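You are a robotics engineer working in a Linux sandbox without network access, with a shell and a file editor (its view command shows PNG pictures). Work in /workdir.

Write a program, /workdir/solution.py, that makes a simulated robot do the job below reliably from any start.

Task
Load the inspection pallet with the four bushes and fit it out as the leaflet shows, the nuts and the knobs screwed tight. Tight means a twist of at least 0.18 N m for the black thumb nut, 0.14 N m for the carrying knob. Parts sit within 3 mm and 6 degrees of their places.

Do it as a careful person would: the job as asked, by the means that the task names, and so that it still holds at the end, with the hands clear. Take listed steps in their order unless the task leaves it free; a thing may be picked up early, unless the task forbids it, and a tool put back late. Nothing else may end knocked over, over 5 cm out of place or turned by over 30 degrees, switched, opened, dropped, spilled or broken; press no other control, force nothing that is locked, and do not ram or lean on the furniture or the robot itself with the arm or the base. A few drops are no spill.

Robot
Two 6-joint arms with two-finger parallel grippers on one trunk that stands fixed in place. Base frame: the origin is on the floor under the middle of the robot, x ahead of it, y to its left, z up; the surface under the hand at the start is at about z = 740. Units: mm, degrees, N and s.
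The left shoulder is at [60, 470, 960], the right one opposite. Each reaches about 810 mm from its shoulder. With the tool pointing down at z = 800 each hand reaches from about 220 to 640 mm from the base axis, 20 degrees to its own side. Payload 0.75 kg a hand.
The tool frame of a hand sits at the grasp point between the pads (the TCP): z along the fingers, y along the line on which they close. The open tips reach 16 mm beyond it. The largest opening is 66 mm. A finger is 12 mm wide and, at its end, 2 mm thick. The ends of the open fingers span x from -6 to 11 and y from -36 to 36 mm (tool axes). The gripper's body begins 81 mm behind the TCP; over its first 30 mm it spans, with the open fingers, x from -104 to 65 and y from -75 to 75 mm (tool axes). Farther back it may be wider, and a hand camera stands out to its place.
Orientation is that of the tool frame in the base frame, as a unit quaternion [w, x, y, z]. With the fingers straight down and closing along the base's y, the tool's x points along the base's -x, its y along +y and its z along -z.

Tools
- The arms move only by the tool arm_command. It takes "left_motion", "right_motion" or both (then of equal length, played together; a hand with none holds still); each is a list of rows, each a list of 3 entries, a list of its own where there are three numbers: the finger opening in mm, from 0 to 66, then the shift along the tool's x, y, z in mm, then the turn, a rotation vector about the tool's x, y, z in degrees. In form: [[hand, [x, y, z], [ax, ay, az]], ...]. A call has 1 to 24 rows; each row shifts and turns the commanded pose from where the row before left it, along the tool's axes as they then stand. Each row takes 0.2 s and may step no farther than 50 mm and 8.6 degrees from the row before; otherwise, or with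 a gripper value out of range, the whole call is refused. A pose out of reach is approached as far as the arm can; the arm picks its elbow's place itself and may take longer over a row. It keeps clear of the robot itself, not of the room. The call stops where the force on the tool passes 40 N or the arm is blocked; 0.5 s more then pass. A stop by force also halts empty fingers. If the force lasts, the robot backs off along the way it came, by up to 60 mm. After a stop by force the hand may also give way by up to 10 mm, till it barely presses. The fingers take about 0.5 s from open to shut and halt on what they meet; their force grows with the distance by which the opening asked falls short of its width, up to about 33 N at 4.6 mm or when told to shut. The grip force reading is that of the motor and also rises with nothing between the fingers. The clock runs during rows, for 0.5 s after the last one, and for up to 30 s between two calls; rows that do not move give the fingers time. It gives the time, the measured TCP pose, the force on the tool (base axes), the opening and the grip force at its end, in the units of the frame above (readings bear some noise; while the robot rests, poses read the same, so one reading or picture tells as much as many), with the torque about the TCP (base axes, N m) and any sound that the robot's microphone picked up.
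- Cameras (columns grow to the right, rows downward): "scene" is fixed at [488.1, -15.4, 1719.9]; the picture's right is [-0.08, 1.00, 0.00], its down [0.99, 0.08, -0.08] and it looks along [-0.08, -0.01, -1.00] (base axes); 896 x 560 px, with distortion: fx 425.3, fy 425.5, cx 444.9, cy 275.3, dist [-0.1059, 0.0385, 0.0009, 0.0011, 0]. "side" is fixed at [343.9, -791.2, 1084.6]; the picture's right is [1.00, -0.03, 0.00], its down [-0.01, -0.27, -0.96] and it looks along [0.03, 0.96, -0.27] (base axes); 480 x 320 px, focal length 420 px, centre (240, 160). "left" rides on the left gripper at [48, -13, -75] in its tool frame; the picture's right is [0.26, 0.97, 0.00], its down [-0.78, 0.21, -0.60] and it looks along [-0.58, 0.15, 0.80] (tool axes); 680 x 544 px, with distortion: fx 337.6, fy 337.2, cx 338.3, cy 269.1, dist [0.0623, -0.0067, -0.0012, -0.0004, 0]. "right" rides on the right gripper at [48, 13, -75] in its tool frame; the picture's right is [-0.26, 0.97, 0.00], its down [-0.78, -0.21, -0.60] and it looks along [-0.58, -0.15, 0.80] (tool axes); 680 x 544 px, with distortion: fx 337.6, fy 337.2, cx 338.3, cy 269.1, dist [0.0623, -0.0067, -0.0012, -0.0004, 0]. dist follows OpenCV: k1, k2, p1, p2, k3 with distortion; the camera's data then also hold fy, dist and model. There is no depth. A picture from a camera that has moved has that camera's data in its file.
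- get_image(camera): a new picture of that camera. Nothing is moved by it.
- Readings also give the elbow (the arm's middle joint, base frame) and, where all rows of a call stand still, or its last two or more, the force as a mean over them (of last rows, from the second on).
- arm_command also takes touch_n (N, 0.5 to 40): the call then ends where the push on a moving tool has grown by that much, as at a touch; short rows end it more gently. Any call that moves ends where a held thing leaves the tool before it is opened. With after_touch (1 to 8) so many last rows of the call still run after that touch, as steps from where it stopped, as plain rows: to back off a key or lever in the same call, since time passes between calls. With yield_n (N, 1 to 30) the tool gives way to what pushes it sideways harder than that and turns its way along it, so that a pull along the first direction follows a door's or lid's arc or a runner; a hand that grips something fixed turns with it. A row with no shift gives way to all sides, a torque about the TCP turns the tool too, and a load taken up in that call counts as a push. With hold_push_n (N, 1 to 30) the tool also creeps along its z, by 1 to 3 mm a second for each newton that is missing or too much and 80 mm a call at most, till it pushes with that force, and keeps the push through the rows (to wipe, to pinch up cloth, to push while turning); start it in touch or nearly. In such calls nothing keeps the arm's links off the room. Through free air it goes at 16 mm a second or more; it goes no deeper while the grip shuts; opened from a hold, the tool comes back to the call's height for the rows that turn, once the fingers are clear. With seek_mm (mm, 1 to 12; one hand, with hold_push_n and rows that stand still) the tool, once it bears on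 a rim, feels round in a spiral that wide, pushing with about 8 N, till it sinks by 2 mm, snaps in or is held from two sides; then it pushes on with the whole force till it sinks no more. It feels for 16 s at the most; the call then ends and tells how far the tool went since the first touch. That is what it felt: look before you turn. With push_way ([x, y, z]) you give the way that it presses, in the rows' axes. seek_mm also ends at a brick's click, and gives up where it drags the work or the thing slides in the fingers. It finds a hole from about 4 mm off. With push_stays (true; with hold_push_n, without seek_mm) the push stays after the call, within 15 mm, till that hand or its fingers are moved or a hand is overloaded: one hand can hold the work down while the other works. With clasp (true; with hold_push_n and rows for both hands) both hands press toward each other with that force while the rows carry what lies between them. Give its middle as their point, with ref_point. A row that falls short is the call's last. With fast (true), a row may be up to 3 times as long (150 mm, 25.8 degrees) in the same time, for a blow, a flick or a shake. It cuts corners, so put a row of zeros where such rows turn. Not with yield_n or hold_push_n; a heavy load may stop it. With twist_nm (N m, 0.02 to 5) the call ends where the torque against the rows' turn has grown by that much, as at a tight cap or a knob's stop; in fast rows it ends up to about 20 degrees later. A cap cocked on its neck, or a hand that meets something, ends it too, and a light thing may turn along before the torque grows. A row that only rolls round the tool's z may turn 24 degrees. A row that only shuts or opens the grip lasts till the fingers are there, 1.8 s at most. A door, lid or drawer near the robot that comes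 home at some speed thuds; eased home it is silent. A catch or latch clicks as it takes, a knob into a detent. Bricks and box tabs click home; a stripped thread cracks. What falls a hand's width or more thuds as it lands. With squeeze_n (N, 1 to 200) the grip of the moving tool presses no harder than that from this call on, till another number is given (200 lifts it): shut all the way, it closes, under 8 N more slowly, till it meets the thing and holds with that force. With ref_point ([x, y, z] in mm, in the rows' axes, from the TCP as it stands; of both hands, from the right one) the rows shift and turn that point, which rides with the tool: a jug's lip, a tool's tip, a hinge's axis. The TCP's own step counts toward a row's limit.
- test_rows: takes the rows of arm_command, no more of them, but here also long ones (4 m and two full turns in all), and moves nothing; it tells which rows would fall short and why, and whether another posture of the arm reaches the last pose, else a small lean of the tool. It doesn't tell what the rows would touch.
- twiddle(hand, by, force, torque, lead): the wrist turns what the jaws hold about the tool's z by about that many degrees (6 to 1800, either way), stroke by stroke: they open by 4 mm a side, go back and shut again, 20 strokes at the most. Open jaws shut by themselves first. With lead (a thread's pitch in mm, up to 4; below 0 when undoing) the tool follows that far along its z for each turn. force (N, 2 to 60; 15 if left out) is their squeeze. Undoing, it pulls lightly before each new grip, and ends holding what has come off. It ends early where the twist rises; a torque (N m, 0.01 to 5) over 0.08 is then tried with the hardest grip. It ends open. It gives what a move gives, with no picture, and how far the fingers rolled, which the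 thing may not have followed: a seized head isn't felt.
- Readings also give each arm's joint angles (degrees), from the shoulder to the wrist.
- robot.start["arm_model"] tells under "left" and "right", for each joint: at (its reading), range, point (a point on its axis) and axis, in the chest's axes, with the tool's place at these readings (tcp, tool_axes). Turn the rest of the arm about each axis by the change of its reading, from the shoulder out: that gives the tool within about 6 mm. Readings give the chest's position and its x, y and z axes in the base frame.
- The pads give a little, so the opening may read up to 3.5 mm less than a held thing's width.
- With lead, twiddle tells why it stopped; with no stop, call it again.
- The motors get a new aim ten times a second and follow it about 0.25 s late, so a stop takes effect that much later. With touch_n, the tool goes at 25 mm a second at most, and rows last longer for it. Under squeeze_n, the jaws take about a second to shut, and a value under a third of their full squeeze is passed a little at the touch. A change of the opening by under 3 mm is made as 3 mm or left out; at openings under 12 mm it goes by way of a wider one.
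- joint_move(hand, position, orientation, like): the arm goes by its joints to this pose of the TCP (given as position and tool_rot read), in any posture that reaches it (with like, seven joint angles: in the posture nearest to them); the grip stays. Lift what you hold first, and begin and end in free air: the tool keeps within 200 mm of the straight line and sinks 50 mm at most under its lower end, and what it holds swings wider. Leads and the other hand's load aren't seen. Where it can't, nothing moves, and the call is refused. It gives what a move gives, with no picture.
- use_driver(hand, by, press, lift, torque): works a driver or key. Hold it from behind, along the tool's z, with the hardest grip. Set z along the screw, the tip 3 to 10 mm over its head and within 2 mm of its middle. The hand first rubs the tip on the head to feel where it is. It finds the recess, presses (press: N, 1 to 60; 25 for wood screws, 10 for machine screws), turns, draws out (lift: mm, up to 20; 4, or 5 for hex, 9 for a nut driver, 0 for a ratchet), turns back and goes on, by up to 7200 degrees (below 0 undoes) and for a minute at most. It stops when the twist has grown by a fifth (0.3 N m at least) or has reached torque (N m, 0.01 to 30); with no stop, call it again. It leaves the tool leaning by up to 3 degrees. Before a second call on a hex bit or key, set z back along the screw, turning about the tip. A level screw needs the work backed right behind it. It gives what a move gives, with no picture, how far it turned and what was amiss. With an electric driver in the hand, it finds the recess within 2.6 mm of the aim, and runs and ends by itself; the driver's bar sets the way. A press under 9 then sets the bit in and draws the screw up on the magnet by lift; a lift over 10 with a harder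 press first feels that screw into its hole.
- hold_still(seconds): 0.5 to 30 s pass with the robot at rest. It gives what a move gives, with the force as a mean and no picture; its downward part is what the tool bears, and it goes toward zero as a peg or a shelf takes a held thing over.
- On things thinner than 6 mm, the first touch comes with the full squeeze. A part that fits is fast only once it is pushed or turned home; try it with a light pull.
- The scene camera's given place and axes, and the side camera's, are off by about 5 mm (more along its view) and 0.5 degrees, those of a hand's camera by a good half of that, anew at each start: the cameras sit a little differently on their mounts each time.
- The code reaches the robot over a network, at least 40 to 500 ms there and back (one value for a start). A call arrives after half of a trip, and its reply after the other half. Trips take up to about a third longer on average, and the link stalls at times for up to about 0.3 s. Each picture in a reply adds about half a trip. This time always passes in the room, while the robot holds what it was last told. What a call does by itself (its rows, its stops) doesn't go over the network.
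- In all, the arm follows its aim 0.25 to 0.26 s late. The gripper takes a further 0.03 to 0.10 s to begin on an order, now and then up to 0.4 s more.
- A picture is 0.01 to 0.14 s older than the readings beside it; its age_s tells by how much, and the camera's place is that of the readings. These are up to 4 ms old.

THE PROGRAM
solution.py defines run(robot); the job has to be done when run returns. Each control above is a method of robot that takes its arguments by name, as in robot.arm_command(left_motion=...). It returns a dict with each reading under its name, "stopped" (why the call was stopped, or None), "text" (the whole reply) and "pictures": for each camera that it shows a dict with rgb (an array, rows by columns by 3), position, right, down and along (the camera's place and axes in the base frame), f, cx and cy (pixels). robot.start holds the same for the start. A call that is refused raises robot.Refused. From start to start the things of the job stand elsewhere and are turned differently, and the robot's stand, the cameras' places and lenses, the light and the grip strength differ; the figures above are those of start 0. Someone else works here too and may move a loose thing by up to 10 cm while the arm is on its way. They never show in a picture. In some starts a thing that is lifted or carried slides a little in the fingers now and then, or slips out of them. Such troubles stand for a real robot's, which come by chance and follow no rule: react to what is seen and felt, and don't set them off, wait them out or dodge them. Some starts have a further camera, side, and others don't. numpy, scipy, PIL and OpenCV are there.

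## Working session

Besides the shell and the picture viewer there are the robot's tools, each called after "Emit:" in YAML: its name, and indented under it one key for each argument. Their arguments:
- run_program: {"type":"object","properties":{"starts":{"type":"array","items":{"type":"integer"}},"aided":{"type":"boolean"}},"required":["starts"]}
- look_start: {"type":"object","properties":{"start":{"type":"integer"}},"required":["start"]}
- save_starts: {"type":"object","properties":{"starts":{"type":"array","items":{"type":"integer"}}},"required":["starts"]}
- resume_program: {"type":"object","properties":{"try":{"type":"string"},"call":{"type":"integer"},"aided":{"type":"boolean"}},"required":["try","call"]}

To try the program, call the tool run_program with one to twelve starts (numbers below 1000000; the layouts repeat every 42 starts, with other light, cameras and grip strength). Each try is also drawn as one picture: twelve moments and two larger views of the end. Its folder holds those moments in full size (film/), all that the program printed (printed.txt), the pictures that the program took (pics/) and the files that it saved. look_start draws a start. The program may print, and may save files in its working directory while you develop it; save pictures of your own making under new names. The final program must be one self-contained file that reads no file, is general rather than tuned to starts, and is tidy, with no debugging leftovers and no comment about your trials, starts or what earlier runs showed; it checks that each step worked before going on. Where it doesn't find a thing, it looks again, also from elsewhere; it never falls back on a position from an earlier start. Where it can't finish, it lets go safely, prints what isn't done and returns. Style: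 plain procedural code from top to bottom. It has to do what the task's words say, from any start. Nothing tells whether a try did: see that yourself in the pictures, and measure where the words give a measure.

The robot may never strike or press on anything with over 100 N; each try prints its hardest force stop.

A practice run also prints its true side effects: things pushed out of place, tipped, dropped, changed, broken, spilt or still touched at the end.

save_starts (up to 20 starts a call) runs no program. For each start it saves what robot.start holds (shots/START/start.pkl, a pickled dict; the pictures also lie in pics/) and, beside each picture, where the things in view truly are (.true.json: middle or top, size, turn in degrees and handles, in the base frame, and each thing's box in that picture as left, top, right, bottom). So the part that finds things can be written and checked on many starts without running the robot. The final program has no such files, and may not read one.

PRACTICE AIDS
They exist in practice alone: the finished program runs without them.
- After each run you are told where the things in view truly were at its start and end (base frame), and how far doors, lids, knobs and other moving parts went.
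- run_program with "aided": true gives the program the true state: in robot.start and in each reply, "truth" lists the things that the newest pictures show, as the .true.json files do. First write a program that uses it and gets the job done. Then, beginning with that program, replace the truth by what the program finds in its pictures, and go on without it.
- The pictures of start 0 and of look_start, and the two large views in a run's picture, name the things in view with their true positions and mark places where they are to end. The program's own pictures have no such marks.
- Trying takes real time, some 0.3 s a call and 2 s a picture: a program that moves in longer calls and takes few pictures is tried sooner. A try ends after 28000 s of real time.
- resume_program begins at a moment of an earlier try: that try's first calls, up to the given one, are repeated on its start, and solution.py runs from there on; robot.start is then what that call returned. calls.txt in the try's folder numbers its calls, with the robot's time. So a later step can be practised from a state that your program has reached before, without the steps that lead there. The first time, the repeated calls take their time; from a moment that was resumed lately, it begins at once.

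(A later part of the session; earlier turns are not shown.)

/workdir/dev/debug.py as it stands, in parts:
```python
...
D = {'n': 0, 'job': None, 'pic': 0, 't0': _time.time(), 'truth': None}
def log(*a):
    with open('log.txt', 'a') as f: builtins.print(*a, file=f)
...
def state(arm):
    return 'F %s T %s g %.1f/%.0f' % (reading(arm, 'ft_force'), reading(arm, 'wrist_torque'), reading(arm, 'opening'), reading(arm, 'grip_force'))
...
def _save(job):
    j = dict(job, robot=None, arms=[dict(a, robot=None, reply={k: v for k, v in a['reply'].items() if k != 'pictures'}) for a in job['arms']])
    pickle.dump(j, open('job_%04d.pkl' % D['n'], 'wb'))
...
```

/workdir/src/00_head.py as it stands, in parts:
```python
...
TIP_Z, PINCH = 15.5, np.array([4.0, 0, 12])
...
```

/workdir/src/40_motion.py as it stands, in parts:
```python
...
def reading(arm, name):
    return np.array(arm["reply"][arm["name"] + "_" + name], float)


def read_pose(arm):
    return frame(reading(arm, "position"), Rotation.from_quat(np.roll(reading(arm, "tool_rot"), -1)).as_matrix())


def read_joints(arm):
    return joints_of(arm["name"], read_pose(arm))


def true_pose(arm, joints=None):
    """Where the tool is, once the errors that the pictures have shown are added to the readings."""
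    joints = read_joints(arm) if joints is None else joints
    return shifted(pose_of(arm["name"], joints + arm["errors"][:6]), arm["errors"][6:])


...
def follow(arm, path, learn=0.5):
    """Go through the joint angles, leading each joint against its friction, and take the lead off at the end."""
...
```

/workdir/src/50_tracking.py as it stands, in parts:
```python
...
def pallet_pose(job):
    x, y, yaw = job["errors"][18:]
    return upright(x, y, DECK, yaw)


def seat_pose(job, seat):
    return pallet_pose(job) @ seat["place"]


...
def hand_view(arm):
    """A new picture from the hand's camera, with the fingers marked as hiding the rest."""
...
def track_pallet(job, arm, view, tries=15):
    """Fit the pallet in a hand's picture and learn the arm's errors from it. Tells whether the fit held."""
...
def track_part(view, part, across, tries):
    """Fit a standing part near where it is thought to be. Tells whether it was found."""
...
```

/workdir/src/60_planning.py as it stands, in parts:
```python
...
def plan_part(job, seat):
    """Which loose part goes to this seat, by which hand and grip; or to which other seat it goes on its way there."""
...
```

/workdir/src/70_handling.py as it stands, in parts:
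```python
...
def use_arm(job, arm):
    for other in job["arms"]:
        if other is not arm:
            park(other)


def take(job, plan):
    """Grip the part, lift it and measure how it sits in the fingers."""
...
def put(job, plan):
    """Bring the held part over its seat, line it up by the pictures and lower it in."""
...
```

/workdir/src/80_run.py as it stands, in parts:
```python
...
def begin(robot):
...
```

```bash
cd /workdir; cat src/60_planning.py src/70_handling.py src/80_run.py; cat dev/debug.py; cat build.py; cat dev/L.sh dev/ed.py
```

```text
# ---------------------------------------------------------------- choosing hand and grip

def relief_of(job, without):
    """The height of everything on the bench but one part, cell by cell, with a narrow and a wide margin."""
    relief = np.full(GRID.shape[:2], TABLE, np.float32)
    relief[slab_mask(pallet_pose(job), PALLET) | slab_mask(job["rack"], RACK)] = DECK
    shapes = [carry(pallet_pose(job), 4 * ring(8) + (x, y, height)) for x, y, height in STUDS]
    shapes += [carry(seat_pose(job, seat), part_points(seat["kind"])) for seat in job["fitted"]]
    shapes += [carry(part["pose"], part_points(part["kind"])) for part in job["loose"] if part is not without]
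    for points in sorted(shapes, key=lambda p: p[:, 2].max()):
        cv2.fillConvexPoly(relief, cv2.convexHull(cells_of(points).round().astype(np.int32)), points[:, 2].max())
    for foot, width in job["boards"]:
        local = carry(inv(foot), GRID)
        relief = np.maximum(relief, TABLE + np.clip(1.7 * local[..., 0], 0, 320) * (np.abs(local[..., 1]) < width / 2))
    return [cv2.dilate(relief.astype(np.float32), disc(margin)) for margin in (2, 8)]


def grip_pose(kind, pose, yaw, lean):
    axes = tool_axes(yaw, lean)
    return frame(carry(pose, (0, 0, PARTS[kind]["grip"] + min(lean / 18, 1.8))) - axes @ PINCH, axes)


def hand_points(width):
    body = [(x, y, z) for z in (-74, -110) for x in range(-110, 71, 10) for y in range(-80, 81, 10)
            if abs(y) <= 30 or -50 <= x <= 40]
    camera = [(x, y, -66) for x in range(35, 66, 6) for y in range(-27, 28, 6)]
    return np.vstack([finger_points(opening, side) for opening in (width - 2, width + 12) for side in (1, -1)] + [body, camera])


def pose_cost(arm, pose, points, reliefs):
    """How awkward a pose is for the arm, and how near the hand comes to other things there."""
    joints = joints_for(arm, pose)
    if not 29 < joints[2] < 150 or joints[4] < 22 or abs(joints[3]) > 100 or abs(joints[5]) > 150:
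        return np.inf
    if joints_for(arm, raised(pose, 40))[2] < 24:
        return np.inf
    points = carry(pose, points)
    hard, soft = ((sample(relief, cells_of(points)[None])[0] - points[:, 2]).max() for relief in reliefs)
    return (max(42 - joints[2], 0) + max(40 - joints[4], 0) + abs(joints[3]) / 20 + abs(joints[5]) / 15
            + np.clip(20 * hard, 0, 60 + max(hard, 0)) + np.clip(2 * soft, 0, 12))


def plan_move(arm, kind, source, target, reliefs):
    """The easiest grip by which this arm takes a part from the source pose to the target pose."""
    best = {"cost": np.inf}
    for across, width in PARTS[kind]["widths"].items():
        points = hand_points(width)
        for lean in range(0, 56, 4):
            cost, yaws = 0.3 * lean + 0.08 * max(lean - 20, 0) ** 2 + across / 10, []
            for pose in (source, target):
                if cost >= best["cost"]:
                    break
                if kind == "clamp":
                    choices = heading(pose[:, 0]) + across + np.array([0, 180])
                else:
                    choices = heading(pose[:3, 3] - SHOULDER[arm["name"]]) + np.arange(-100, 101, 10)
                costs = [pose_cost(arm, grip_pose(kind, pose, yaw, lean), points, reliefs) for yaw in choices]
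                cost += min(costs)
                yaws.append(choices[np.argmin(costs)])
            if cost < best["cost"]:
                best = {"cost": cost, "arm": arm, "lean": lean, "width": width, "take": yaws[0], "put": yaws[1]}
    return best


def plan_part(job, seat):
    """Which loose part goes to this seat, by which hand and grip; or to which other seat it goes on its way there."""
    kind, plans = seat["kind"], []
    for part in (part for part in job["loose"] if part["kind"] == kind):
        reliefs = relief_of(job, part)
        for arm, other in (job["arms"], job["arms"][::-1]):
            plans.append(dict(plan_move(arm, kind, part["pose"], seat_pose(job, seat), reliefs), part=part, seat=seat))
            if PARTS[kind]["foot"] < 0 and plans[-1]["cost"] > 30:
                for stop in (s for s in job["open"] if s["kind"] == kind and s is not seat):
                    first = plan_move(arm, kind, part["pose"], seat_pose(job, stop), reliefs)
                    if first["cost"] < np.inf:
                        first["cost"] += 30 + plan_move(other, kind, seat_pose(job, stop), seat_pose(job, seat), reliefs)["cost"]
                        plans.append(dict(first, part=part, seat=stop))
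    best = min(plans, key=lambda plan: plan["cost"], default={"cost": np.inf})
    if best["cost"] == np.inf:
        raise Trouble(f"no {kind} is seen within reach")
    return best


# ---------------------------------------------------------------- taking and fitting parts

def use_arm(job, arm):
    for other in job["arms"]:
        if other is not arm:
            park(other)


def take(job, plan):
    """Grip the part, lift it and measure how it sits in the fingers."""
    arm, part = plan["arm"], plan["part"]
    kind = part["kind"]
    clear = PARTS[kind]["top"] - PARTS[kind]["grip"] + 14

    def goal():
        return grip_pose(kind, part["pose"], heading(part["pose"][:, 0]) + across, plan["lean"])

    across = plan["take"] - heading(part["pose"][:, 0])
    arm["opening"], arm["point"] = min(plan["width"] + 26, 66), PINCH
    travel(arm, shifted(raised(goal(), clear + 12), -28 * goal()[:3, 2]))
    view = hand_view(arm)
    if not track_part(view, part, 6, 40):
        raise Trouble(f"the {kind} is not where it was")
    steer(arm, raised(goal(), clear), 8)
    if not track_part(hand_view(arm), part, 1.5, 6):
        raise Trouble(f"the {kind} is not where it was")
    set_grip(arm, plan["width"] + 12)
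    settle(arm, raised(goal(), clear), 2.5, 8)
    steer(arm, raised(goal(), 3.5), 4)
    settle(arm, goal(), 1.0, 1.0)
    set_grip(arm, 0)
    if not -4.5 < reading(arm, "opening") - plan["width"] < 2:
        raise Trouble(f"the fingers did not close on the {kind}")
    in_hand = inv(true_pose(arm)) @ part["pose"]
    in_hand[1, 3] -= carry(in_hand, (0, 0, PARTS[kind]["grip"]))[1]
    arm["held"] = {"kind": kind, "pose": in_hand, "width": plan["width"]}
    job["loose"] = [other for other in job["loose"] if other is not part]
    follow(arm, line_to(arm, raised(true_pose(arm), 22), 4))


def holding_pose(arm, target, yaw):
    """The tool pose that sets the held part upright at the target, with the fingers heading about this way."""
    in_hand = arm["held"]["pose"]
    spin = wrapped(yaw + 90 - heading((target @ inv(in_hand))[:, 1]))
    if arm["held"]["kind"] == "clamp":
        spin = 180 * round(spin / 180)
    return target @ upright(0, 0, 0, spin) @ inv(in_hand)


def push_down(arm, force):
    """Lower the tool until it bears on something with this force."""
    pose = true_pose(arm)
    down = np.sign(joints_for(arm, raised(pose, -1)) - read_joints(arm))
    offset = aim_joints(arm) - read_joints(arm) + down * FRICTION * (0, 1, 0, 0, 0, 0)
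    for depth in np.arange(3, 50, 3):
        play(arm, [joints_for(arm, raised(pose, part - depth)) + offset for part in (1.5, 0)])
        log('    down', depth, (carry(true_pose(arm), arm["point"]) - carry(pose, arm["point"])), state(arm))  # DBG
        if reading(arm, "ft_force")[2] > force:
            break


def put(job, plan):
    """Bring the held part over its seat, line it up by the pictures and lower it in."""
    arm, seat = plan["arm"], plan["seat"]
    kind = seat["kind"]
    entry = PARTS[kind]["entry"]

    def goal(above):
        return raised(holding_pose(arm, seat_pose(job, seat), plan["put"]), above)

    travel(arm, goal(entry + 32))
    for above in (10, 4):
        view = hand_view(arm)
        track_held(arm, view)
        track_pallet(job, arm, view)
        steer(arm, goal(entry + above))
    settle(arm, goal(entry + 1.5), 0.6)
    push_down(arm, 8)
    view = hand_view(arm)
    track_held(arm, view)
    track_pallet(job, arm, view)


def let_go(arm):
    """Take the push off, open the fingers and lift them clear."""
    follow(arm, [read_joints(arm)], learn=0)
    held = arm["held"]
    set_grip(arm, min(held["width"] + 12, 66))
    arm["held"], arm["point"] = None, PINCH
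    steer(arm, raised(true_pose(arm), PARTS[held["kind"]]["top"] - PARTS[held["kind"]]["grip"] + 22))


# ---------------------------------------------------------------- the job

def begin(robot):
    job = new_job(robot)
    job["open"] = [{"kind": kind, "place": upright(x, y, part["level"], 90)}
                   for kind, part in PARTS.items() for x, y in part["seats"]]
    for arm in job["arms"]:
        find_mount(arm, robot.start["pictures"][arm["name"]])
    survey(job)
    for arm in job["arms"]:
        use_arm(job, arm)
        sight_pallet(job, arm)
    return job


def fit_next(job):
    seat = job["open"][0]
    plan = plan_part(job, seat)
    arm = plan["arm"]
    use_arm(job, arm)
    take(job, plan)
    put(job, plan)
    let_go(arm)
    part = {"kind": seat["kind"], "pose": seat_pose(job, plan["seat"])}
    if plan["seat"] is seat:
        job["fitted"].append(job["open"].pop(0))
    else:
        job["loose"].append(part)
    view = hand_view(arm)
    track_pallet(job, arm, view)
    track_part(view, part, 1.5, 6)


def run(robot):
    job = begin(robot)
    while job["open"]:
        fit_next(job)
    for arm in job["arms"]:
        park(arm)


# ======== development wrappers (never in the final file)
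import builtins, pickle, time as _time, glob as _glob, traceback as _tb, os as _os
np.set_printoptions(suppress=True, linewidth=220, precision=2)
D = {'n': 0, 'job': None, 'pic': 0, 't0': _time.time(), 'truth': None}
def log(*a):
    with open('log.txt', 'a') as f: builtins.print(*a, file=f)
def _extra(r):
    return [l for l in r['text'].split('\n') if l and not l.startswith(('left_', 'right_', 'chest', 'time')) and 'allow' not in l]
class _Robot:
    def __init__(s, r): s.r = r; s.start = r.start; s.Refused = r.Refused; D['time'] = r.start['time']
    def __getattr__(s, k):
        def f(**kw):
            r = getattr(s.r, k)(**kw); D['n'] += 1
            if 'time' in r: D['time'] = r['time']
            if r.get('truth'): D['truth'] = r['truth']
            if k != 'get_image' and (_extra(r) or r.get('stopped')): log('   !', D['n'], k, r.get('stopped'), _extra(r))
            return r
        return f
def _wrap(name):
    def deco(f):
        old = globals()[name]; globals()[name] = lambda *a, **k: f(old, *a, **k)
    return deco
def state(arm):
    return 'F %s T %s g %.1f/%.0f' % (reading(arm, 'ft_force'), reading(arm, 'wrist_torque'), reading(arm, 'opening'), reading(arm, 'grip_force'))
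@_wrap('follow')
def _(old, arm, path, learn=0.5, **k):
    try: return old(arm, path, learn, **k)
    finally:
        g = true_pose(arm, path[-1]); t = true_pose(arm)
        log('  go' if learn else '  push', D['n'], arm['name'][0], carry(g, arm['point']).round(1), 'miss', miss_of(arm, g), 'rot %.1f' % norm(turn_of(g[:3, :3] @ t[:3, :3].T)), state(arm), '|', arm['droop'], read_joints(arm).round())
@_wrap('set_grip')
def _(old, arm, o):
    old(arm, o); log('  grip', D['n'], o, state(arm))
@_wrap('hand_view')
def _(old, arm):
    v = old(arm); v['tag'] = '%04d' % D['n']; v['im'] = (255 * (v['rgb'] / 255) ** .7).astype(np.uint8); D['arm'] = arm; return v
@_wrap('best_fit')
def _(old, view, shape, pose, pivot, spread, hidden, *a, **k):
    r = old(view, shape, pose, pivot, spread, hidden, *a, **k)
    who = [f.name for f in _tb.extract_stack() if f.name not in ('_', '<lambda>')][-1]
    log('   fit', D['n'], who, r['change'], 'hits', r['hits'], 'share %.2f' % r['share'], 'sd', np.sqrt(np.diag(r['spread'])))
    if 'im' in view:
        if 'marks' in r:
            for p, h in zip(r['marks'][2], r['marks'][1]): cv2.circle(view['im'], tuple(p.round().astype(int).tolist()), 1, (0, 255, 0) if h else (255, 0, 255), -1)
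        _os.makedirs('o', exist_ok=True); cv2.imwrite('o%s.jpg' % view['tag'], view['im'][..., ::-1])
        with open('fits.pkl', 'ab') as f:
            pickle.dump(dict(n=D['n'], who=who, kind=D.get('kind'), cam=view['pose'], mount=D['arm']['mount'], hand=D['arm']['name'], opening=float(reading(D['arm'], 'opening')), prior=pose, pose=r['pose'], share=r['share'], hits=r['hits']), f)
    return r
@_wrap('track_held')
def _(old, arm, view):
    r = old(arm, view); h = arm['held']; w = true_pose(arm) @ h['pose']; l = inv(pallet_pose(D['job'])) @ w
    log('   held', h['kind'], 'grip pt', carry(h['pose'], (0, 0, PARTS[h['kind']]['grip'])), 'axis', np.degrees(np.arcsin(h['pose'][:2, 2])), 'on pallet', l[:3, 3], 'tilt %.1f' % tilt_of(l)); return r
@_wrap('track_pallet')
def _(old, job, arm, *a, **k):
    D['job'] = job; b = inv(pallet_pose(job)) @ true_pose(arm); r = old(job, arm, *a, **k); c = inv(pallet_pose(job)) @ true_pose(arm)
    log('   pallet', r, 'moved', twist_of(c @ inv(b), carry(b, arm['point'])), 'point', carry(c, arm['point']), '|', arm['errors'], job['errors'][18:]); return r
@_wrap('track_part')
def _(old, view, part, *a, **k):
    r = old(view, part, *a, **k); log('   part', part['kind'], r, part['pose'][:3, 3], 'on pallet', (inv(pallet_pose(D['job'])) @ part['pose'])[:3, 3]); return r
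@_wrap('plan_part')
def _(old, job, seat, *a):
    t = _time.time(); p = old(job, seat, *a); D['kind'] = seat['kind']
    log('PLAN', seat['kind'], p['arm']['name'], 'cost %.0f lean %d take %.0f put %.0f' % (p['cost'], p['lean'], p['take'], p['put']), p['part']['pose'][:3, 3].round(), '->', p['seat']['place'][:3, 3], '%.1fs' % (_time.time() - t)); return p
@_wrap('survey')
def _(old, job, *a):
    D['job'] = job; r = old(job, *a); log('SURVEY', D['n'], job['errors'][18:], [(p['kind'], p['pose'][:2, 3].round().tolist(), round(float(p.get('doubt', 0)), 1)) for p in job['loose']], [(f[:2, 3].round(), round(heading(f[:, 0])), round(w)) for f, w in job['boards']]); return r
def _save(job):
    j = dict(job, robot=None, arms=[dict(a, robot=None, reply={k: v for k, v in a['reply'].items() if k != 'pictures'}) for a in job['arms']])
    pickle.dump(j, open('job_%04d.pkl' % D['n'], 'wb'))
@_wrap('fit_next')
def _(old, job, *a):
    _save(job); log('STEP', D['n'], job['open'][0]['kind'], 'sim %.0f real %.0f' % (D['time'], _time.time() - D['t0']))
    if job['open'][0]['kind'] == OPT.get('stop'): raise SystemError('stop')
    return old(job, *a)
@_wrap('begin')
def _(old, robot):
    if robot.start['time'] < 1 or not OPT.get('resume'): return old(robot)
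    job = pickle.load(open(OPT['resume'], 'rb')); job['robot'] = robot; D['job'] = job; D['n'] = int(OPT['resume'][-8:-4])
    for a in job['arms']: a.update(robot=robot, reply=robot.start, errors=job['errors'][a['first']:a['first'] + 9])
    return job
@_wrap('run')
def _(old, robot):
    try: (globals().get('experiment') or old)(_Robot(robot))
    except SystemError: pass
    except Exception: log(_tb.format_exc()); builtins.print(_tb.format_exc()[-400:])
    log('END', D['n'], 'sim %.0f real %.0f' % (D['time'], _time.time() - D['t0']))
import glob,sys
src=''.join(open(f).read() for f in sorted(glob.glob('/workdir/src/[0-9]*.py')))
if sys.argv[1:]==['final']:
    src=''.join(l for l in src.splitlines(True) if not l.rstrip().endswith('# DBG'))
else:
    opt=dict(a.split('=') for a in sys.argv[1:])
    src+='\nOPT = %r\n'%opt+open('/workdir/dev/debug.py').read()
    if 'exp' in opt: src+=open('/workdir/dev/'+opt['exp']).read()
compile(src,'solution.py','exec');open('/workdir/solution.py','w').write(src);print(len(src.splitlines()),'lines')
#!/bin/bash
# L.sh run from to : compact log lines between call numbers
awk -v a=$2 -v b=$3 '{if($2 ~ /^[0-9]+$/ && $1!="down") n=$2} n>=a && n<=b' /workdir/runs/$1/log.txt | sed 's/ T \[[^]]*\]//; s/ |.*//; s/ sd .*//; s/  */ /g; s/\[ /[/g; s/ \]/]/g' | cut -c1-${4:-200}
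import glob
def F(n): return glob.glob(f'/workdir/src/{n}*.py')[0] if n[0].isdigit() else '/workdir/dev/'+n
def rep(n,*pairs):
    p=F(n);s=open(p).read()
    for a,b in zip(pairs[::2],pairs[1::2]):
        assert a in s,('missing',a)
        s=s.replace(a,b)
    open(p,'w').write(s)
def cut(n,a,b,new):
    p=F(n);s=open(p).read();i=s.index(a);j=s.index(b,i+1) if b else len(s)
    open(p,'w').write(s[:i]+new+s[j:])
```

```bash
cd /workdir; dev/L.sh 010_start2 0 90 | cut -c1-190
```

```text
 fit 0 find_mount [1.38 1.26 3.93 0.23 -0.14 -0.11] hits 115 share 0.99
 fit 0 find_mount [1.06 -0.17 -2.61 -0.09 -0. 0.2] hits 113 share 0.97
 go 2 l [257. 647.3 958.] miss [0.73 3.11 6.44] rot 1.5 F [1.1 -1. -0.5] g 66.0/0
 go 3 r [257. -647.3 958.] miss [0.96 -2.58 3.17] rot 0.9 F [-0.1 0.5 -0.8] g 66.0/0
SURVEY 4 [454.86 -228.28 -88.5] [('mandrel', [409.0, -396.0], 0.1), ('mandrel', [356.0, -395.0], 0.1), ('mandrel', [409.0, -450.0], 0.3), ('mandrel', [355.0, -449.0], 0.3), ('bush', [474.0, 
 go 6 l [331.2 -9.6 913.] miss [0.97 1.3 -6.78] rot 0.8 F [-0.8 1.9 -1.4] g 66.0/0
 fit 7 track_pallet [-5.9 0.89 -0.3 -0.66 1.97 0.84] hits 295 share 0.75
 pallet True moved [1.07 3.56 -1.33 1.99 0.61 -0.84] point [-219.48 -115.32 158.44]
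 go 8 l [329.6 -11.4 878.] miss [0.81 2.8 -4.65] rot 0.6 F [0.5 -1.5 1.2] g 66.0/0
 fit 9 track_pallet [-0.22 -0.15 0.14 -0.01 -0.02 -0.1] hits 122 share 0.90
 pallet True moved [0.1 -0.12 -0.05 -0.02 0.01 0.1] point [-217.37 -120.29 122.6]
 go 10 l [328.8 -14.1 893.] miss [-0.65 -0.31 3.45] rot 0.2 F [5.2 -8.6 1.] g 66.0/0
 go 12 l [257. 647.3 958.] miss [2.46 5.2 6.41] rot 1.9 F [0.4 0.7 -0.8] g 66.0/0
 go 13 r [430.1 -243.4 913.] miss [-2.09 -0.74 -2.89] rot 0.7 F [4.4 2.7 -0.1] g 66.0/0
 fit 14 track_pallet [-8.34 6.51 2.42 2.19 1.49 0.05] hits 288 share 0.99
 pallet True moved [0.74 4.34 -2.15 1.43 -2.23 -0.06] point [14.54 -18.67 153.74]
 go 15 r [436.2 -242.4 878.] miss [0.02 -0.82 -1.67] rot 0.2 F [-0.4 0.6 -0.3] g 66.0/0
 fit 16 track_pallet [-0.31 0.19 -0.05 0.04 0.02 0.] hits 256 share 0.97
 pallet True moved [0.12 0.26 0.06 0.02 -0.04 -0.] point [12.68 -18.87 119.73]
STEP 16 mandrel sim 43 real 47
PLAN mandrel right cost 2 lean 0 take 12 put 34 [409. -396. 759.] -> [-42. 36. 0.] 0.5s
 go 17 r [409.2 -395.8 835.] miss [-1.45 -0.94 -1.8] rot 0.3 F [0. -0.6 -1.2] g 54.0/0
 fit 18 track_part [4.35 -0.73 0.55 -0.02 -0.55 0.] hits 137 share 0.92
 part mandrel True [413.55 -396.51 759.55] on pallet [166.71 -46.66 -0.45]
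 go 19 r [413.6 -396.5 795.5] miss [-0.48 -0.4 -0.52] rot 0.2 F [1.6 0.1 -1.5] g 54.0/0
 fit 20 track_part [-0.11 -0.05 -0.58 -0.03 -0.45 0.] hits 126 share 0.85
 part mandrel True [413.4 -396.56 758.96] on pallet [166.76 -46.81 -1.04]
 grip 21 40 F [2. -0.5 -1.] g 40.0/0
 go 22 r [413.4 -396.6 767.3] miss [0.44 -0.73 -0.07] rot 0.2 F [0.3 -0.5 -0.6] g 40.0/0
 go 23 r [413.4 -396.6 763.8] miss [1.52 -0.86 0.62] rot 0.3 F [1.8 0.9 -1.3] g 40.0/0
 go 24 r [413.4 -396.6 763.8] miss [1.64 -0.73 0.32] rot 0.1 F [-3.3 -0.4 0.5] g 40.0/0
 go 25 r [413.4 -396.6 763.8] miss [-0.01 -0.48 -0.18] rot 0.4 F [2.2 0. -1.] g 40.0/0
 grip 26 0 F [0.1 1.2 -0.1] g 26.5/20
 go 27 r [413.6 -395.9 786.] miss [-0.66 -0.11 -0.88] rot 0.3 F [1.2 0.2 -1.5] g 26.5/20
 go 28 r [414.3 -395.8 873.] miss [0.64 1.16 -0.11] rot 0.3 F [2.3 0.2 -1.4] g 26.5/20
 go 29 r [489.7 -185. 808.1] miss [-2.31 2.31 0.56] rot 0.7 F [0.3 0.9 -0.4] g 26.5/20
 fit 30 track_held [-0.29 -0. 0.3 0.58 -1.91 0.01] hits 81 share 0.81
 held mandrel grip pt [4.06 -0. 12.59] axis [1.92 0.62] on pallet [-39.76 38.65 42.13] tilt 2.0
 fit 30 track_pallet [0.61 -0.28 -0.71 0. 0.1 0.02] hits 84 share 0.93
 pallet True moved [-0.29 -0.64 0.77 0.1 -0.01 -0.02] point [-40.04 38.39 31.91]
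 go 31 r [489.6 -185.3 770.] miss [0.05 -0.12 0.28] rot 0.4 F [-2.2 -0.6 -0.6] g 26.5/20
 fit 32 track_held [0.04 0.04 -0.16 -0.02 -0.16 -0.] hits 80 share 0.80
 held mandrel grip pt [4.1 0.04 12.43] axis [2.08 0.6] on pallet [-42.2 35.92 20.88] tilt 0.3
 fit 32 track_pallet [-0.12 -0.07 0.19 -0.04 -0.01 0.01] hits 60 share 0.90
 pallet True moved [-0.05 0.13 -0.16 -0.01 0.04 -0.01] point [-42.22 36.07 9.71]
 go 33 r [489.5 -185.3 764.] miss [-0.61 -0.71 -1.48] rot 0.4 F [-1.8 0. -0.5] g 26.5/20
 go 34 r [489.5 -185.3 761.5] miss [-0.26 1.07 0.41] rot 0.0 F [3.7 1.6 -0.6] g 26.5/20
 go 35 r [489.5 -185.3 761.5] miss [-0.36 0.97 0.42] rot 0.0 F [0.5 0.8 0.] g 26.5/20
 go 36 r [489.5 -185.3 761.5] miss [-0.36 0.87 0.42] rot 0.0 F [0.8 0.8 -0.3] g 26.5/20
 go 37 r [489.5 -185.3 761.5] miss [-0.12 0.24 0.42] rot 0.2 F [1.1 -0.2 -0.9] g 26.5/20
 down 3 [-0.32 -0.15 -1.7] F [-3.1 -3.1 3.1] g 26.5/20
 down 6 [-0.36 -0.02 -6.21] F [-2.1 -1.3 1.5] g 26.5/20
 down 9 [-0.01 -0.09 -8.99] F [-2.2 -2.7 2.] g 26.5/20
 down 12 [-0.14 0.02 -11.9] F [-2. -2.1 2.6] g 26.5/20
 down 15 [0.28 0.4 -12.02] F [-3.1 -1.5 5.3] g 26.5/20
 down 18 [0.38 0.5 -12.32] F [-5.1 -4.1 10.1] g 26.5/19
 fit 44 track_held [0.02 -0. -0.1 -0.01 -1.15 -0.01] hits 88 share 0.85
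 held mandrel grip pt [4.11 0.03 12.34] axis [3.24 0.59] on pallet [-42.3 36.56 -0.14] tilt 1.3
 fit 44 track_pallet [-0.55 -0.12 0.16 -0.02 0. 0.02] hits 39 share 0.93
 fit 44 track_pallet [-0.59 -0.12 0.15 -0.01 -0.03 0.03] hits 39 share 0.93
 pallet False moved [0. 0. 0. -0. 0. 0.] point [-42.42 36.77 -11.14]
 push 45 r [490.3 -184.9 748.9] miss [0.06 0.15 -0.32] rot 0.1 F [1.1 0.4 0.3] g 26.5/20
 grip 46 40 F [-2.9 -2. 0.1] g 39.5/0
 go 47 r [490. -185. 804.6] miss [-0.01 -0.04 4.25] rot 0.6 F [4.4 2. -0.9] g 39.5/0
 fit 48 track_pallet [-0.11 -0.04 -0.03 -0.02 0.02 0.01] hits 84 share 0.93
 pallet True moved [-0.01 0.1 0.06 0.02 0.02 -0.01] point [-42.31 36.62 40.42]
 fit 48 track_part [0.28 0.07 0.32 0.07 -0.37 -0.] hits 124 share 0.80
 part mandrel True [489.78 -185.23 760.32] on pallet [-42.03 36.3 0.32]
STEP 48 mandrel sim 92 real 113
PLAN mandrel right cost 3 lean 0 take 3 put 25 [409. -450. 759.] -> [42. 36. 0.] 0.3s
 go 49 r [490.1 -184.9 873.2] miss [0.68 0.59 2.59] rot 0.4 F [-0.4 -0.5 -1.3] g 53.5/0
 go 50 r [408.9 -449.5 835.] miss [-0.36 -1.57 -2.5] rot 0.6 F [0.6 -0.4 -2.2] g 53.5/0
 fit 51 track_part [4.69 -1.59 0.86 -0.13 -0.45 -0.] hits 137 share 0.91
 part mandrel True [413.54 -451.09 759.86] on pallet [221.31 -48.22 -0.14]
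 go 52 r [413.5 -451.1 795.9] miss [1.18 -2.54 -1.03] rot 0.4 F [-0.9 0.3 -0.8] g 53.5/0
 fit 53 track_part [0.28 0.29 -0.59 -0.16 -0.51 -0.] hits 124 share 0.84
 part mandrel True [413.78 -450.79 759.27] on pallet [221.02 -47.97 -0.73]
 grip 54 40 F [-1.1 0.4 -0.7] g 39.5/0
 go 55 r [413.8 -450.8 795.3] miss [0.87 -0.63 -0.22] rot 0.1 F [-1.5 -0.2 -0.9] g 39.5/0
 go 56 r [413.8 -450.8 767.6] miss [-1.86 -0.55 -1.22] rot 0.5 F [2.8 -0.2 -1.3] g 39.5/0
 go 57 r [413.8 -450.8 764.1] miss [-1.7 0.04 -0.49] rot 0.2 F [1.6 0. -1.6] g 39.5/0
 go 58 r [413.8 -450.8 764.1] miss [-1.95 -0.09 -1.38] rot 0.3 F [1.9 -0.5 -1.4] g 39.5/0
 go 59 r [413.8 -450.8 764.1] miss [-1.35 -0.1 -0.78] rot 0.1 F [3.3 0.1 -1.] g 39.5/0
 go 60 r [413.8 -450.8 764.1] miss [-0.64 0.29 -0.48] rot 0.0 F [2.8 0. 0.1] g 39.5/0
 grip 61 0 F [2.4 -0.5 -0.2] g 26.5/20
 go 62 r [414.6 -450.8 786.2] miss [2.38 -0.85 1.74] rot 0.3 F [1. 0.6 -1.5] g 26.5/20
 go 63 r [412.3 -449.9 873.] miss [1.42 1.13 1.29] rot 0.2 F [1.7 -0.4 -1.3] g 26.5/20
 go 64 r [492.9 -268.9 808.] miss [-1.54 2.23 1.02] rot 0.7 F [1.6 1. -0.3] g 26.5/20
 fit 65 track_held [0.23 -0.08 0.43 0.5 -1.84 -0.01] hits 81 share 0.79
 held mandrel grip pt [5.09 -0.08 12.61] axis [0.95 0.9] on pallet [44.47 37.46 41.53] tilt 2.0
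 fit 65 track_pallet [-0.04 -0.04 0.07 -0.02 0.06 -0.06] hits 44 share 0.98
 fit 65 track_pallet [-0.03 -0.02 0.07 -0.03 0.07 -0.07] hits 44 share 0.98
 pallet False moved [0. 0. 0. -0. 0. -0.] point [44.56 37.83 30.53]
 go 66 r [492.1 -269.2 770.] miss [1.32 1.41 0.5] rot 0.2 F [-1.9 -2.2 -0.6] g 26.5/20
 fit 67 track_held [0.03 0.02 -0.11 -0.07 -0.29 -0.] hits 85 share 0.82
 held mandrel grip pt [5.12 -0.06 12.51] axis [1.25 0.83] on pallet [43.37 34.67 20.6] tilt 0.3
 fit 67 track_pallet [-0.16 -0.1 -0.07 -0.01 0.02 -0.01] hits 33 share 1.00
 fit 67 track_pallet [-0.2 -0.09 -0.03 -0. 0.01 -0.] hits 33 share 1.00
 pallet False moved [0. 0. -0. 0. -0. 0.] point [43.31 34.67 9.6]
 go 68 r [492.1 -269.2 764.] miss [-0.51 1.42 0.84] rot 0.2 F [-1.4 -1.4 -0.4] g 26.5/20
 go 69 r [492.1 -269.2 761.5] miss [0.3 0.69 0.61] rot 0.3 F [-1.2 -0.4 -1.2] g 26.5/20
 go 70 r [492.1 -269.2 761.5] miss [0.1 -0.11 0.51] rot 0.0 F [-3.3 -2. -1.1] g 26.5/21
 down 3 [0.17 -0.28 -2.91] F [-2.7 -1. 1.] g 26.5/20
 down 6 [1. -0.03 -4.92] F [-1. -0.8 2.6] g 26.5/20
 down 9 [1.03 -0.09 -6.63] F [-1.5 -0.8 3.5] g 26.5/20
 down 12 [1.01 -0.16 -9.03] F [0.1 -0.5 3.2] g 26.5/20
 down 15 [0.62 -0.36 -12.13] F [-3.4 -2.3 5.2] g 26.5/20
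 down 18 [0.88 0.17 -12.74] F [-3.3 -1.9 12.5] g 26.5/20
 fit 77 track_held [0.18 0.03 -0.34 0.21 -1.68 -0.] hits 86 share 0.83
 held mandrel grip pt [5.28 -0.03 12.2] axis [2.93 1.04] on pallet [41.69 36.74 -0.44] tilt 1.8
 fit 77 track_pallet [-0.06 0.03 -0.09 -0. -0. -0.02] hits 34 share 1.00
 fit 77 track_pallet [-0.12 0.08 -0.02 -0.01 -0.01 -0.02] hits 34 share 1.00
 pallet False moved [0. 0. 0. -0. 0. 0.] point [41.66 37.09 -11.43]
 push 78 r [493.2 -268.9 748.6] miss [0.2 -0. -0.1] rot 0.0 F [0.4 -0.2 0.4] g 26.5/20
 grip 79 40 F [1.6 1. -1.5] g 39.5/0
 go 80 r [493.8 -268.7 804.] miss [0.18 0.04 0.94] rot 0.1 F [3.4 2.5 -1.4] g 39.5/0
 fit 81 track_pallet [0.03 -0.22 -0.05 -0.05 -0.04 0.04] hits 49 share 1.00
 pallet True moved [-0.16 -0.02 -0.01 -0.04 0.05 -0.04] point [41.36 37.48 43.01]
 fit 81 track_part [0.38 0.35 0.13 0.05 -0.38 -0.] hits 117 share 0.76
 part mandrel True [492.45 -268.89 760.13] on pallet [41.67 36.39 0.13]
STEP 81 mandrel sim 144 real 182
PLAN mandrel right cost 9 lean 0 take 14 put 18 [356. -395. 759.] -> [-42. -36. 0.] 0.2s
 go 82 r [493.5 -268.5 873.1] miss [0.12 0.29 -0.23] rot 0.3 F [3.6 1.3 -0.5] g 53.5/0
 go 83 r [356. -395.2 835.] miss [-2.06 -1.2 -2.13] rot 0.7 F [1.9 0.1 -0.7] g 53.5/0
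 fit 84 track_part [4.24 -0.62 1.41 0.02 -0.47 -0.] hits 135 share 0.90
 part mandrel True [360.17 -395.86 760.41] on pallet [164.48 -99.78 0.41]
 go 85 r [360.2 -395.9 796.4] miss [-0.85 -0.67 -1.64] rot 0.5 F [0.7 0.4 -0.2] g 53.5/0
 fit 86 track_part [-0.17 0.11 -0.45 -0.05 -0.48 0.] hits 126 share 0.86
 part mandrel True [359.96 -395.75 759.96] on pallet [164.36 -99.98 -0.04]
 grip 87 40 F [2. 0.3 -1.3] g 39.5/0
 go 88 r [360. -395.7 768.3] miss [1.79 -0.56 0.96] rot 0.4 F [-0.8 -1. -2.2] g 39.5/0
 go 89 r [360. -395.7 764.8] miss [1.4 -0.61 0.6] rot 0.4 F [-0.9 0. -2.2] g 39.5/0
 go 90 r [360. -395.7 764.8] miss [0.87 -0.59 0.39] rot 0.1 F [-2.5 -1. -0.8] g 39.5/0
```

View /workdir/start0/pics/000_scene.png

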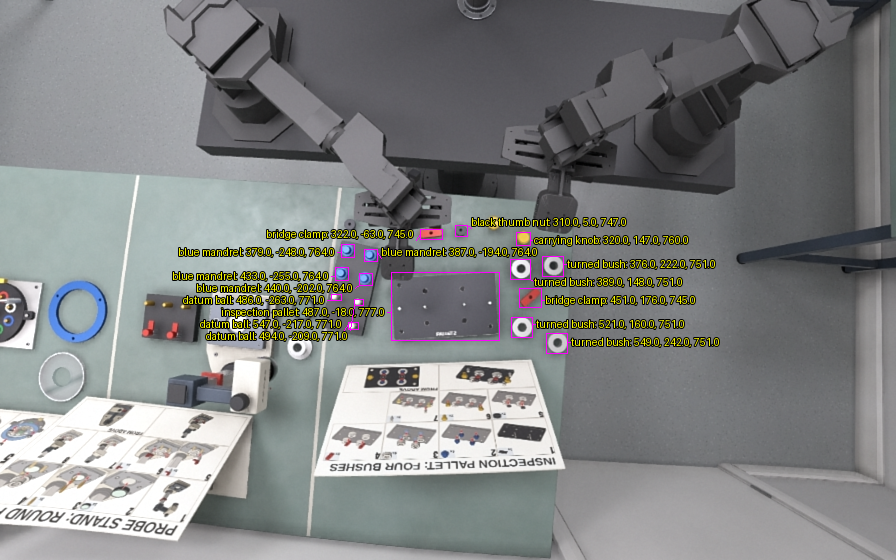

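```bash
cd /workdir; tail -22 runs/010_start2/log.txt | cut -c1-220; tail -3 runs/010_start2/calls.txt | cut -c1-200; ls runs/010_start2 | grep job; grep -n "down" runs/010_start37/log.txt | head -40 | cut -c1-150
```

```text
    down 6 [-0.28  0.19 -5.88] F [-1.2 -1.4  1. ] T [-0.09  0.09  0.06] g 49.0/20
    down 9 [ 0.28  0.32 -8.79] F [-0.9 -1.2  1.7] T [-0.03  0.11  0.  ] g 49.0/20
    down 12 [  0.98   0.57 -10.6 ] F [-1.7 -1.4  1.9] T [-0.1   0.14 -0.02] g 49.0/20
    down 15 [  1.16   0.54 -13.52] F [0.9 0.5 1.7] T [-0.12  0.11  0.02] g 49.0/20
    down 18 [  0.8    0.15 -17.11] F [-0.6 -1.1  1.3] T [-0.07  0.12  0.04] g 49.0/20
    down 21 [  0.98   0.58 -19.71] F [0.3 0.3 2.1] T [-0.07  0.13  0.01] g 49.0/19
    down 24 [  1.24   0.4  -22.42] F [ 0.2 -0.7  2.1] T [-0.1   0.11 -0.01] g 49.0/20
    down 27 [  1.62   0.33 -24.52] F [-1.5 -1.1  8.4] T [-0.15  0.21 -0.02] g 49.0/20
   fit 342 track_held [ 0.15  0.16 -0.15 -0.04 -1.14 -0.03] hits 60 share 0.79 sd [0.18 0.12 0.34 0.76 0.88 0.39]
   held clamp grip pt [ 5.24  0.48 14.  ] axis [ 4.14 -0.3 ] on pallet [41.6   1.2  30.73] tilt 1.5
   fit 342 track_pallet [ 0.12 -0.08 -0.44 -0.01  0.02  0.02] hits 37 share 1.00 sd [0.14 0.57 0.15 0.11 0.12 0.12]
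   fit 342 track_pallet [ 0.14 -0.08 -0.45 -0.01  0.04  0.01] hits 37 share 1.00 sd [0.16 0.69 0.17 0.13 0.12 0.13]
   pallet False moved [ 0.  0. -0.  0. -0. -0.] point [41.6   1.2  30.73] | [ 0.44  0.29 -0.   -2.93 -0.44  1.23  0.05  2.15 -0.49] [ 454.7  -230.56  -88.25]
  push 343 r [ 457.2 -272.1  790.7] miss [ 0.1  0.  -0.1] rot 0.0 F [-0.6 -2.   0.5] T [-0.02 -0.08  0.02] g 49.0/20 | [-0.48 -0.03  0.31  0.31  0.4  -0.34] [ 28.  31.  95.   0.  56. -63.]
  grip 344 62 F [-0.1  0.6 -1. ] T [-0.09 -0.03  0.03] g 62.0/0
  go 345 r [ 457.4 -270.6  824.9] miss [ 0.93 -0.15  0.91] rot 0.2 F [-1.3 -1.3 -0.8] T [ 0.07 -0.01  0.  ] g 62.0/0 | [-0.46 -0.06  0.47  0.33  0.24 -0.25] [ 28.  28.  94.   0.  59. -63.]
   fit 346 track_pallet [-0.   -0.15 -0.24 -0.01  0.02  0.02] hits 96 share 0.99 sd [0.08 0.33 0.12 0.08 0.09 0.05]
   pallet True moved [-0.15 -0.03  0.23  0.02  0.01 -0.02] point [39.76  0.55 64.19] | [ 0.44  0.26  0.01 -2.93 -0.44  1.24  0.09  2.2  -0.45] [ 454.75 -230.63  -88.23]
   fit 346 track_part [ 0.77  0.05  0.73 -0.06  0.04 -0.11] hits 91 share 0.88 sd [0.08 0.09 0.25 0.38 0.38 0.23]
   part clamp True [ 456.75 -272.48  790.73] on pallet [41.89  0.7  30.73]
STEP 346 nut sim 550 real 895
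END 346 sim 550 real 895
344 548.2 s arm_command
345 550.5 s arm_command
346 550.7 s get_image
job_0016.pkl
job_0048.pkl
job_0081.pkl
job_0112.pkl
job_0143.pkl
job_0173.pkl
job_0210.pkl
job_0239.pkl
job_0271.pkl
job_0309.pkl
job_0346.pkl
57:    down 3 [-0.17  1.22 -1.19] F [-3.6 -3.9  2.5] T [-0.05  0.04 -0.04] g 26.4/23
58:    down 6 [ 0.03  1.48 -2.29] F [-5.  -3.7  3.4] T [-0.06  0.12 -0.02] g 26.4/23
59:    down 9 [ 1.6   2.24 -2.15] F [1.8 1.1 3.2] T [-0.09  0.13 -0.08] g 26.4/23
60:    down 12 [ 2.17  2.64 -2.31] F [1.8 1.4 5.7] T [-0.05  0.14 -0.07] g 26.4/23
61:    down 15 [ 2.67  2.76 -2.48] F [-7.5 -6.3 10.3] T [-0.11  0.16 -0.03] g 26.4/23
108:    down 3 [0.32 1.25 0.01] F [-0.6 -1.1  1.9] T [-0.05  0.11 -0.05] g 26.4/23
109:    down 6 [ 1.33  1.21 -0.68] F [-2.6 -1.8  3.5] T [-0.06  0.14 -0.04] g 26.4/24
110:    down 9 [ 1.79  0.92 -4.77] F [3.  1.2 0.9] T [-0.07  0.11 -0.05] g 26.4/23
111:    down 12 [ 1.32  0.86 -7.08] F [-3.1 -1.8  2.7] T [-0.03  0.08 -0.04] g 26.4/23
112:    down 15 [ 1.71  0.66 -9.38] F [-0.3 -0.3  1.3] T [-0.07  0.15 -0.03] g 26.4/24
113:    down 18 [  1.66   0.54 -11.78] F [-4.9 -3.7  3.1] T [-0.07  0.09 -0.01] g 26.4/23
114:    down 21 [  2.38   1.3  -11.97] F [-5.2 -3.2  6.9] T [-0.1   0.09 -0.06] g 26.4/23
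115:    down 24 [  2.48   1.33 -12.36] F [-11.2  -6.9  10.5] T [-0.13  0.14 -0.04] g 26.4/23
158:    down 3 [ 0.63  0.67 -1.2 ] F [-6.6 -6.4  2.2] T [0.05 0.   0.  ] g 26.6/24
159:    down 6 [ 1.33  0.73 -2.79] F [ 0.6 -0.4  1.1] T [-0.11  0.13  0.  ] g 26.6/23
160:    down 9 [ 1.26  0.59 -7.5 ] F [-3.6 -4.1  2.2] T [ 0.01  0.1  -0.01] g 26.6/23
161:    down 12 [  1.15   0.59 -10.  ] F [-3.5 -1.7  2.8] T [ 0.01  0.09 -0.02] g 26.6/23
162:    down 15 [  1.23   0.49 -12.6 ] F [-4.3 -4.1  3.2] T [-0.03  0.09 -0.01] g 26.6/23
163:    down 18 [  1.69   0.91 -12.79] F [-6.1 -5.7  6.6] T [-0.08  0.21  0.03] g 26.6/23
164:    down 21 [  1.92   1.19 -12.59] F [-6.8 -5.9  8.8] T [-0.06  0.23  0.05] g 26.6/23
206:    down 3 [ 0.88  0.25 -2.3 ] F [-4.5 -2.7  3.4] T [-0.09  0.06  0.01] g 26.4/24
207:    down 6 [ 0.97  0.05 -5.81] F [-4.9 -3.1  1.6] T [-0.12  0.08  0.  ] g 26.4/23
208:    down 9 [ 0.97  0.1  -9.  ] F [-4.1 -1.7  2.3] T [-0.08  0.04 -0.01] g 26.4/24
209:    down 12 [  0.66   0.2  -11.91] F [-2.3 -2.2  2.9] T [-0.11  0.1   0.  ] g 26.4/23
210:    down 15 [  1.21   0.65 -12.21] F [-4.6 -3.5  4.9] T [-0.11  0.08  0.02] g 26.4/23
211:    down 18 [  1.76   0.8  -12.91] F [ 1.1  0.7 11.4] T [-0.23  0.16  0.08] g 26.4/23
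```

```bash
cd /workdir; cat > dev/e_nut.py <<'EOF'

def tr(word):
    for t in D['truth'] or []:
        if word in str(t.get('name')): log('     truth', {k: v for k, v in t.items() if k not in ('box',)})
def experiment(robot):
    job = begin(robot)
    for n in range(4):
        seat = job['open'][0]; kind = seat['kind']
        plan = plan_part(job, seat); arm = plan['arm']
        use_arm(job, arm); take(job, plan); put(job, plan); tr(kind)
        _save(job)
        follow(arm, [read_joints(arm)], learn=0)
        for k in range(6):
            arm['reply'] = r = robot.twiddle(hand=arm['name'], by=[720, 1800][n % 2], force=15, torque=0.22 if kind == 'nut' else 0.18, lead=1.0 if n % 2 == 0 else 2)
            log('TW', D['n'], D['time'], {k: v for k, v in r.items() if not k.startswith(('left', 'right', 'chest', 'text', 'truth', 'pictures'))}, state(arm), (inv(pallet_pose(job)) @ true_pose(arm))[:3, 3], read_joints(arm))
            view = hand_view(arm); track_pallet(job, arm, view); tr(kind); tr('pallet')
            if 'tight' in r['text'] or r['stopped'] or 'rose' in r['text'] or 'rise' in r['text']: break
        arm['aim'] = read_pose(arm)
        p = reading(arm, 'position'); arm['reply'] = robot.arm_command(**{arm['name'] + '_motion': [[42, [0, 0, 0], [0, 0, 0]]] * 2 + [[42, [0, 0, -10], [0, 0, 0]]] * 5})
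        arm['reply'] = robot.joint_move(hand=arm['name'], position=reading(arm, 'position').tolist(), orientation=reading(arm, 'tool_rot').tolist())
        arm['aim'] = read_pose(arm); arm['held'] = None; arm['point'] = PINCH; arm['opening'] = 42.0
        job['fitted'].append(job['open'].pop(0))
        view = hand_view(arm); track_pallet(job, arm, view); part = {"kind": seat["kind"], "pose": seat_pose(job, plan["seat"])}; track_part(view, part, 2, 10); tr(kind)
        _save(job)
EOF
python3 build.py exp=e_nut.py resume=/workdir/runs/010_start2/job_0346.pkl
```

```text
1148 lines
```

Emit:
resume_program:
  try: "010_start2"
  call: 346
  aided: true

```text
start 2: the program ran to its end; ended at 1315 s after 146 calls; force stops 0; side effects: none; picture: runs/011_start2/film.png
truly, at the start (base frame, mm): inspection pallet middle [452.0, -228.0, 777.0], turned -88.0 degrees; blue mandrel middle [358.0, -396.0, 764.0], turned 90.0 degrees; turned bush middle [313.0, -208.0, 751.0], turned -64.0 degrees; blue mandrel middle [358.0, -450.0, 764.0], turned 90.0 degrees; turned bush middle [314.0, -119.0, 751.0], turned -17.0 degrees; blue mandrel middle [412.0, -396.0, 764.0], turned 90.0 degrees; turned bush middle [503.0, -64.0, 751.0], turned 93.0 degrees; blue mandrel middle [412.0, -450.0, 764.0], turned 90.0 degrees; turned bush middle [470.0, 22.0, 751.0], turned -118.0 degrees; datum ball middle [466.0, -396.0, 771.0], turned 90.0 degrees; datum ball middle [466.0, -450.0, 771.0], turned 90.0 degrees; datum ball middle [520.0, -396.0, 771.0], turned 90.0 degrees; bridge clamp middle [309.0, 30.0, 745.0], turned 60.0 degrees; bridge clamp middle [353.0, -41.0, 745.0], turned -139.0 degrees; black thumb nut middle [417.0, -56.0, 747.0],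 turned -21.0 degrees; carrying knob middle [372.0, -536.0, 760.0], turned -126.0 degrees
truly, at the end (base frame, mm): inspection pallet middle [449.0, -229.0, 777.0], turned -90.0 degrees; blue mandrel middle [413.0, -187.0, 765.0], turned 95.0 degrees; turned bush middle [413.0, -187.0, 780.0], turned -74.0 degrees; blue mandrel middle [412.0, -271.0, 765.0], turned 116.0 degrees; turned bush middle [485.0, -187.0, 780.0], turned -40.0 degrees; blue mandrel middle [485.0, -187.0, 765.0], turned 111.0 degrees; turned bush middle [486.0, -270.0, 780.0], turned 73.0 degrees; blue mandrel middle [485.0, -271.0, 765.0], turned 105.0 degrees; turned bush middle [412.0, -271.0, 780.0], turned 155.0 degrees; datum ball middle [466.0, -396.0, 771.0], turned 90.0 degrees; datum ball middle [466.0, -450.0, 771.0], turned 89.0 degrees; datum ball middle [520.0, -396.0, 771.0], turned 90.0 degrees; bridge clamp middle [449.0, -187.0, 796.0], turned 89.0 degrees; bridge clamp middle [449.0, -272.0, 766.0], turned -172.0 degrees; black thumb nut middle [449.0, -187.0, 813.0], turned 16.0 degrees; carrying knob middle [452.0, -145.0, 781.0], turned 20.0 degrees
```

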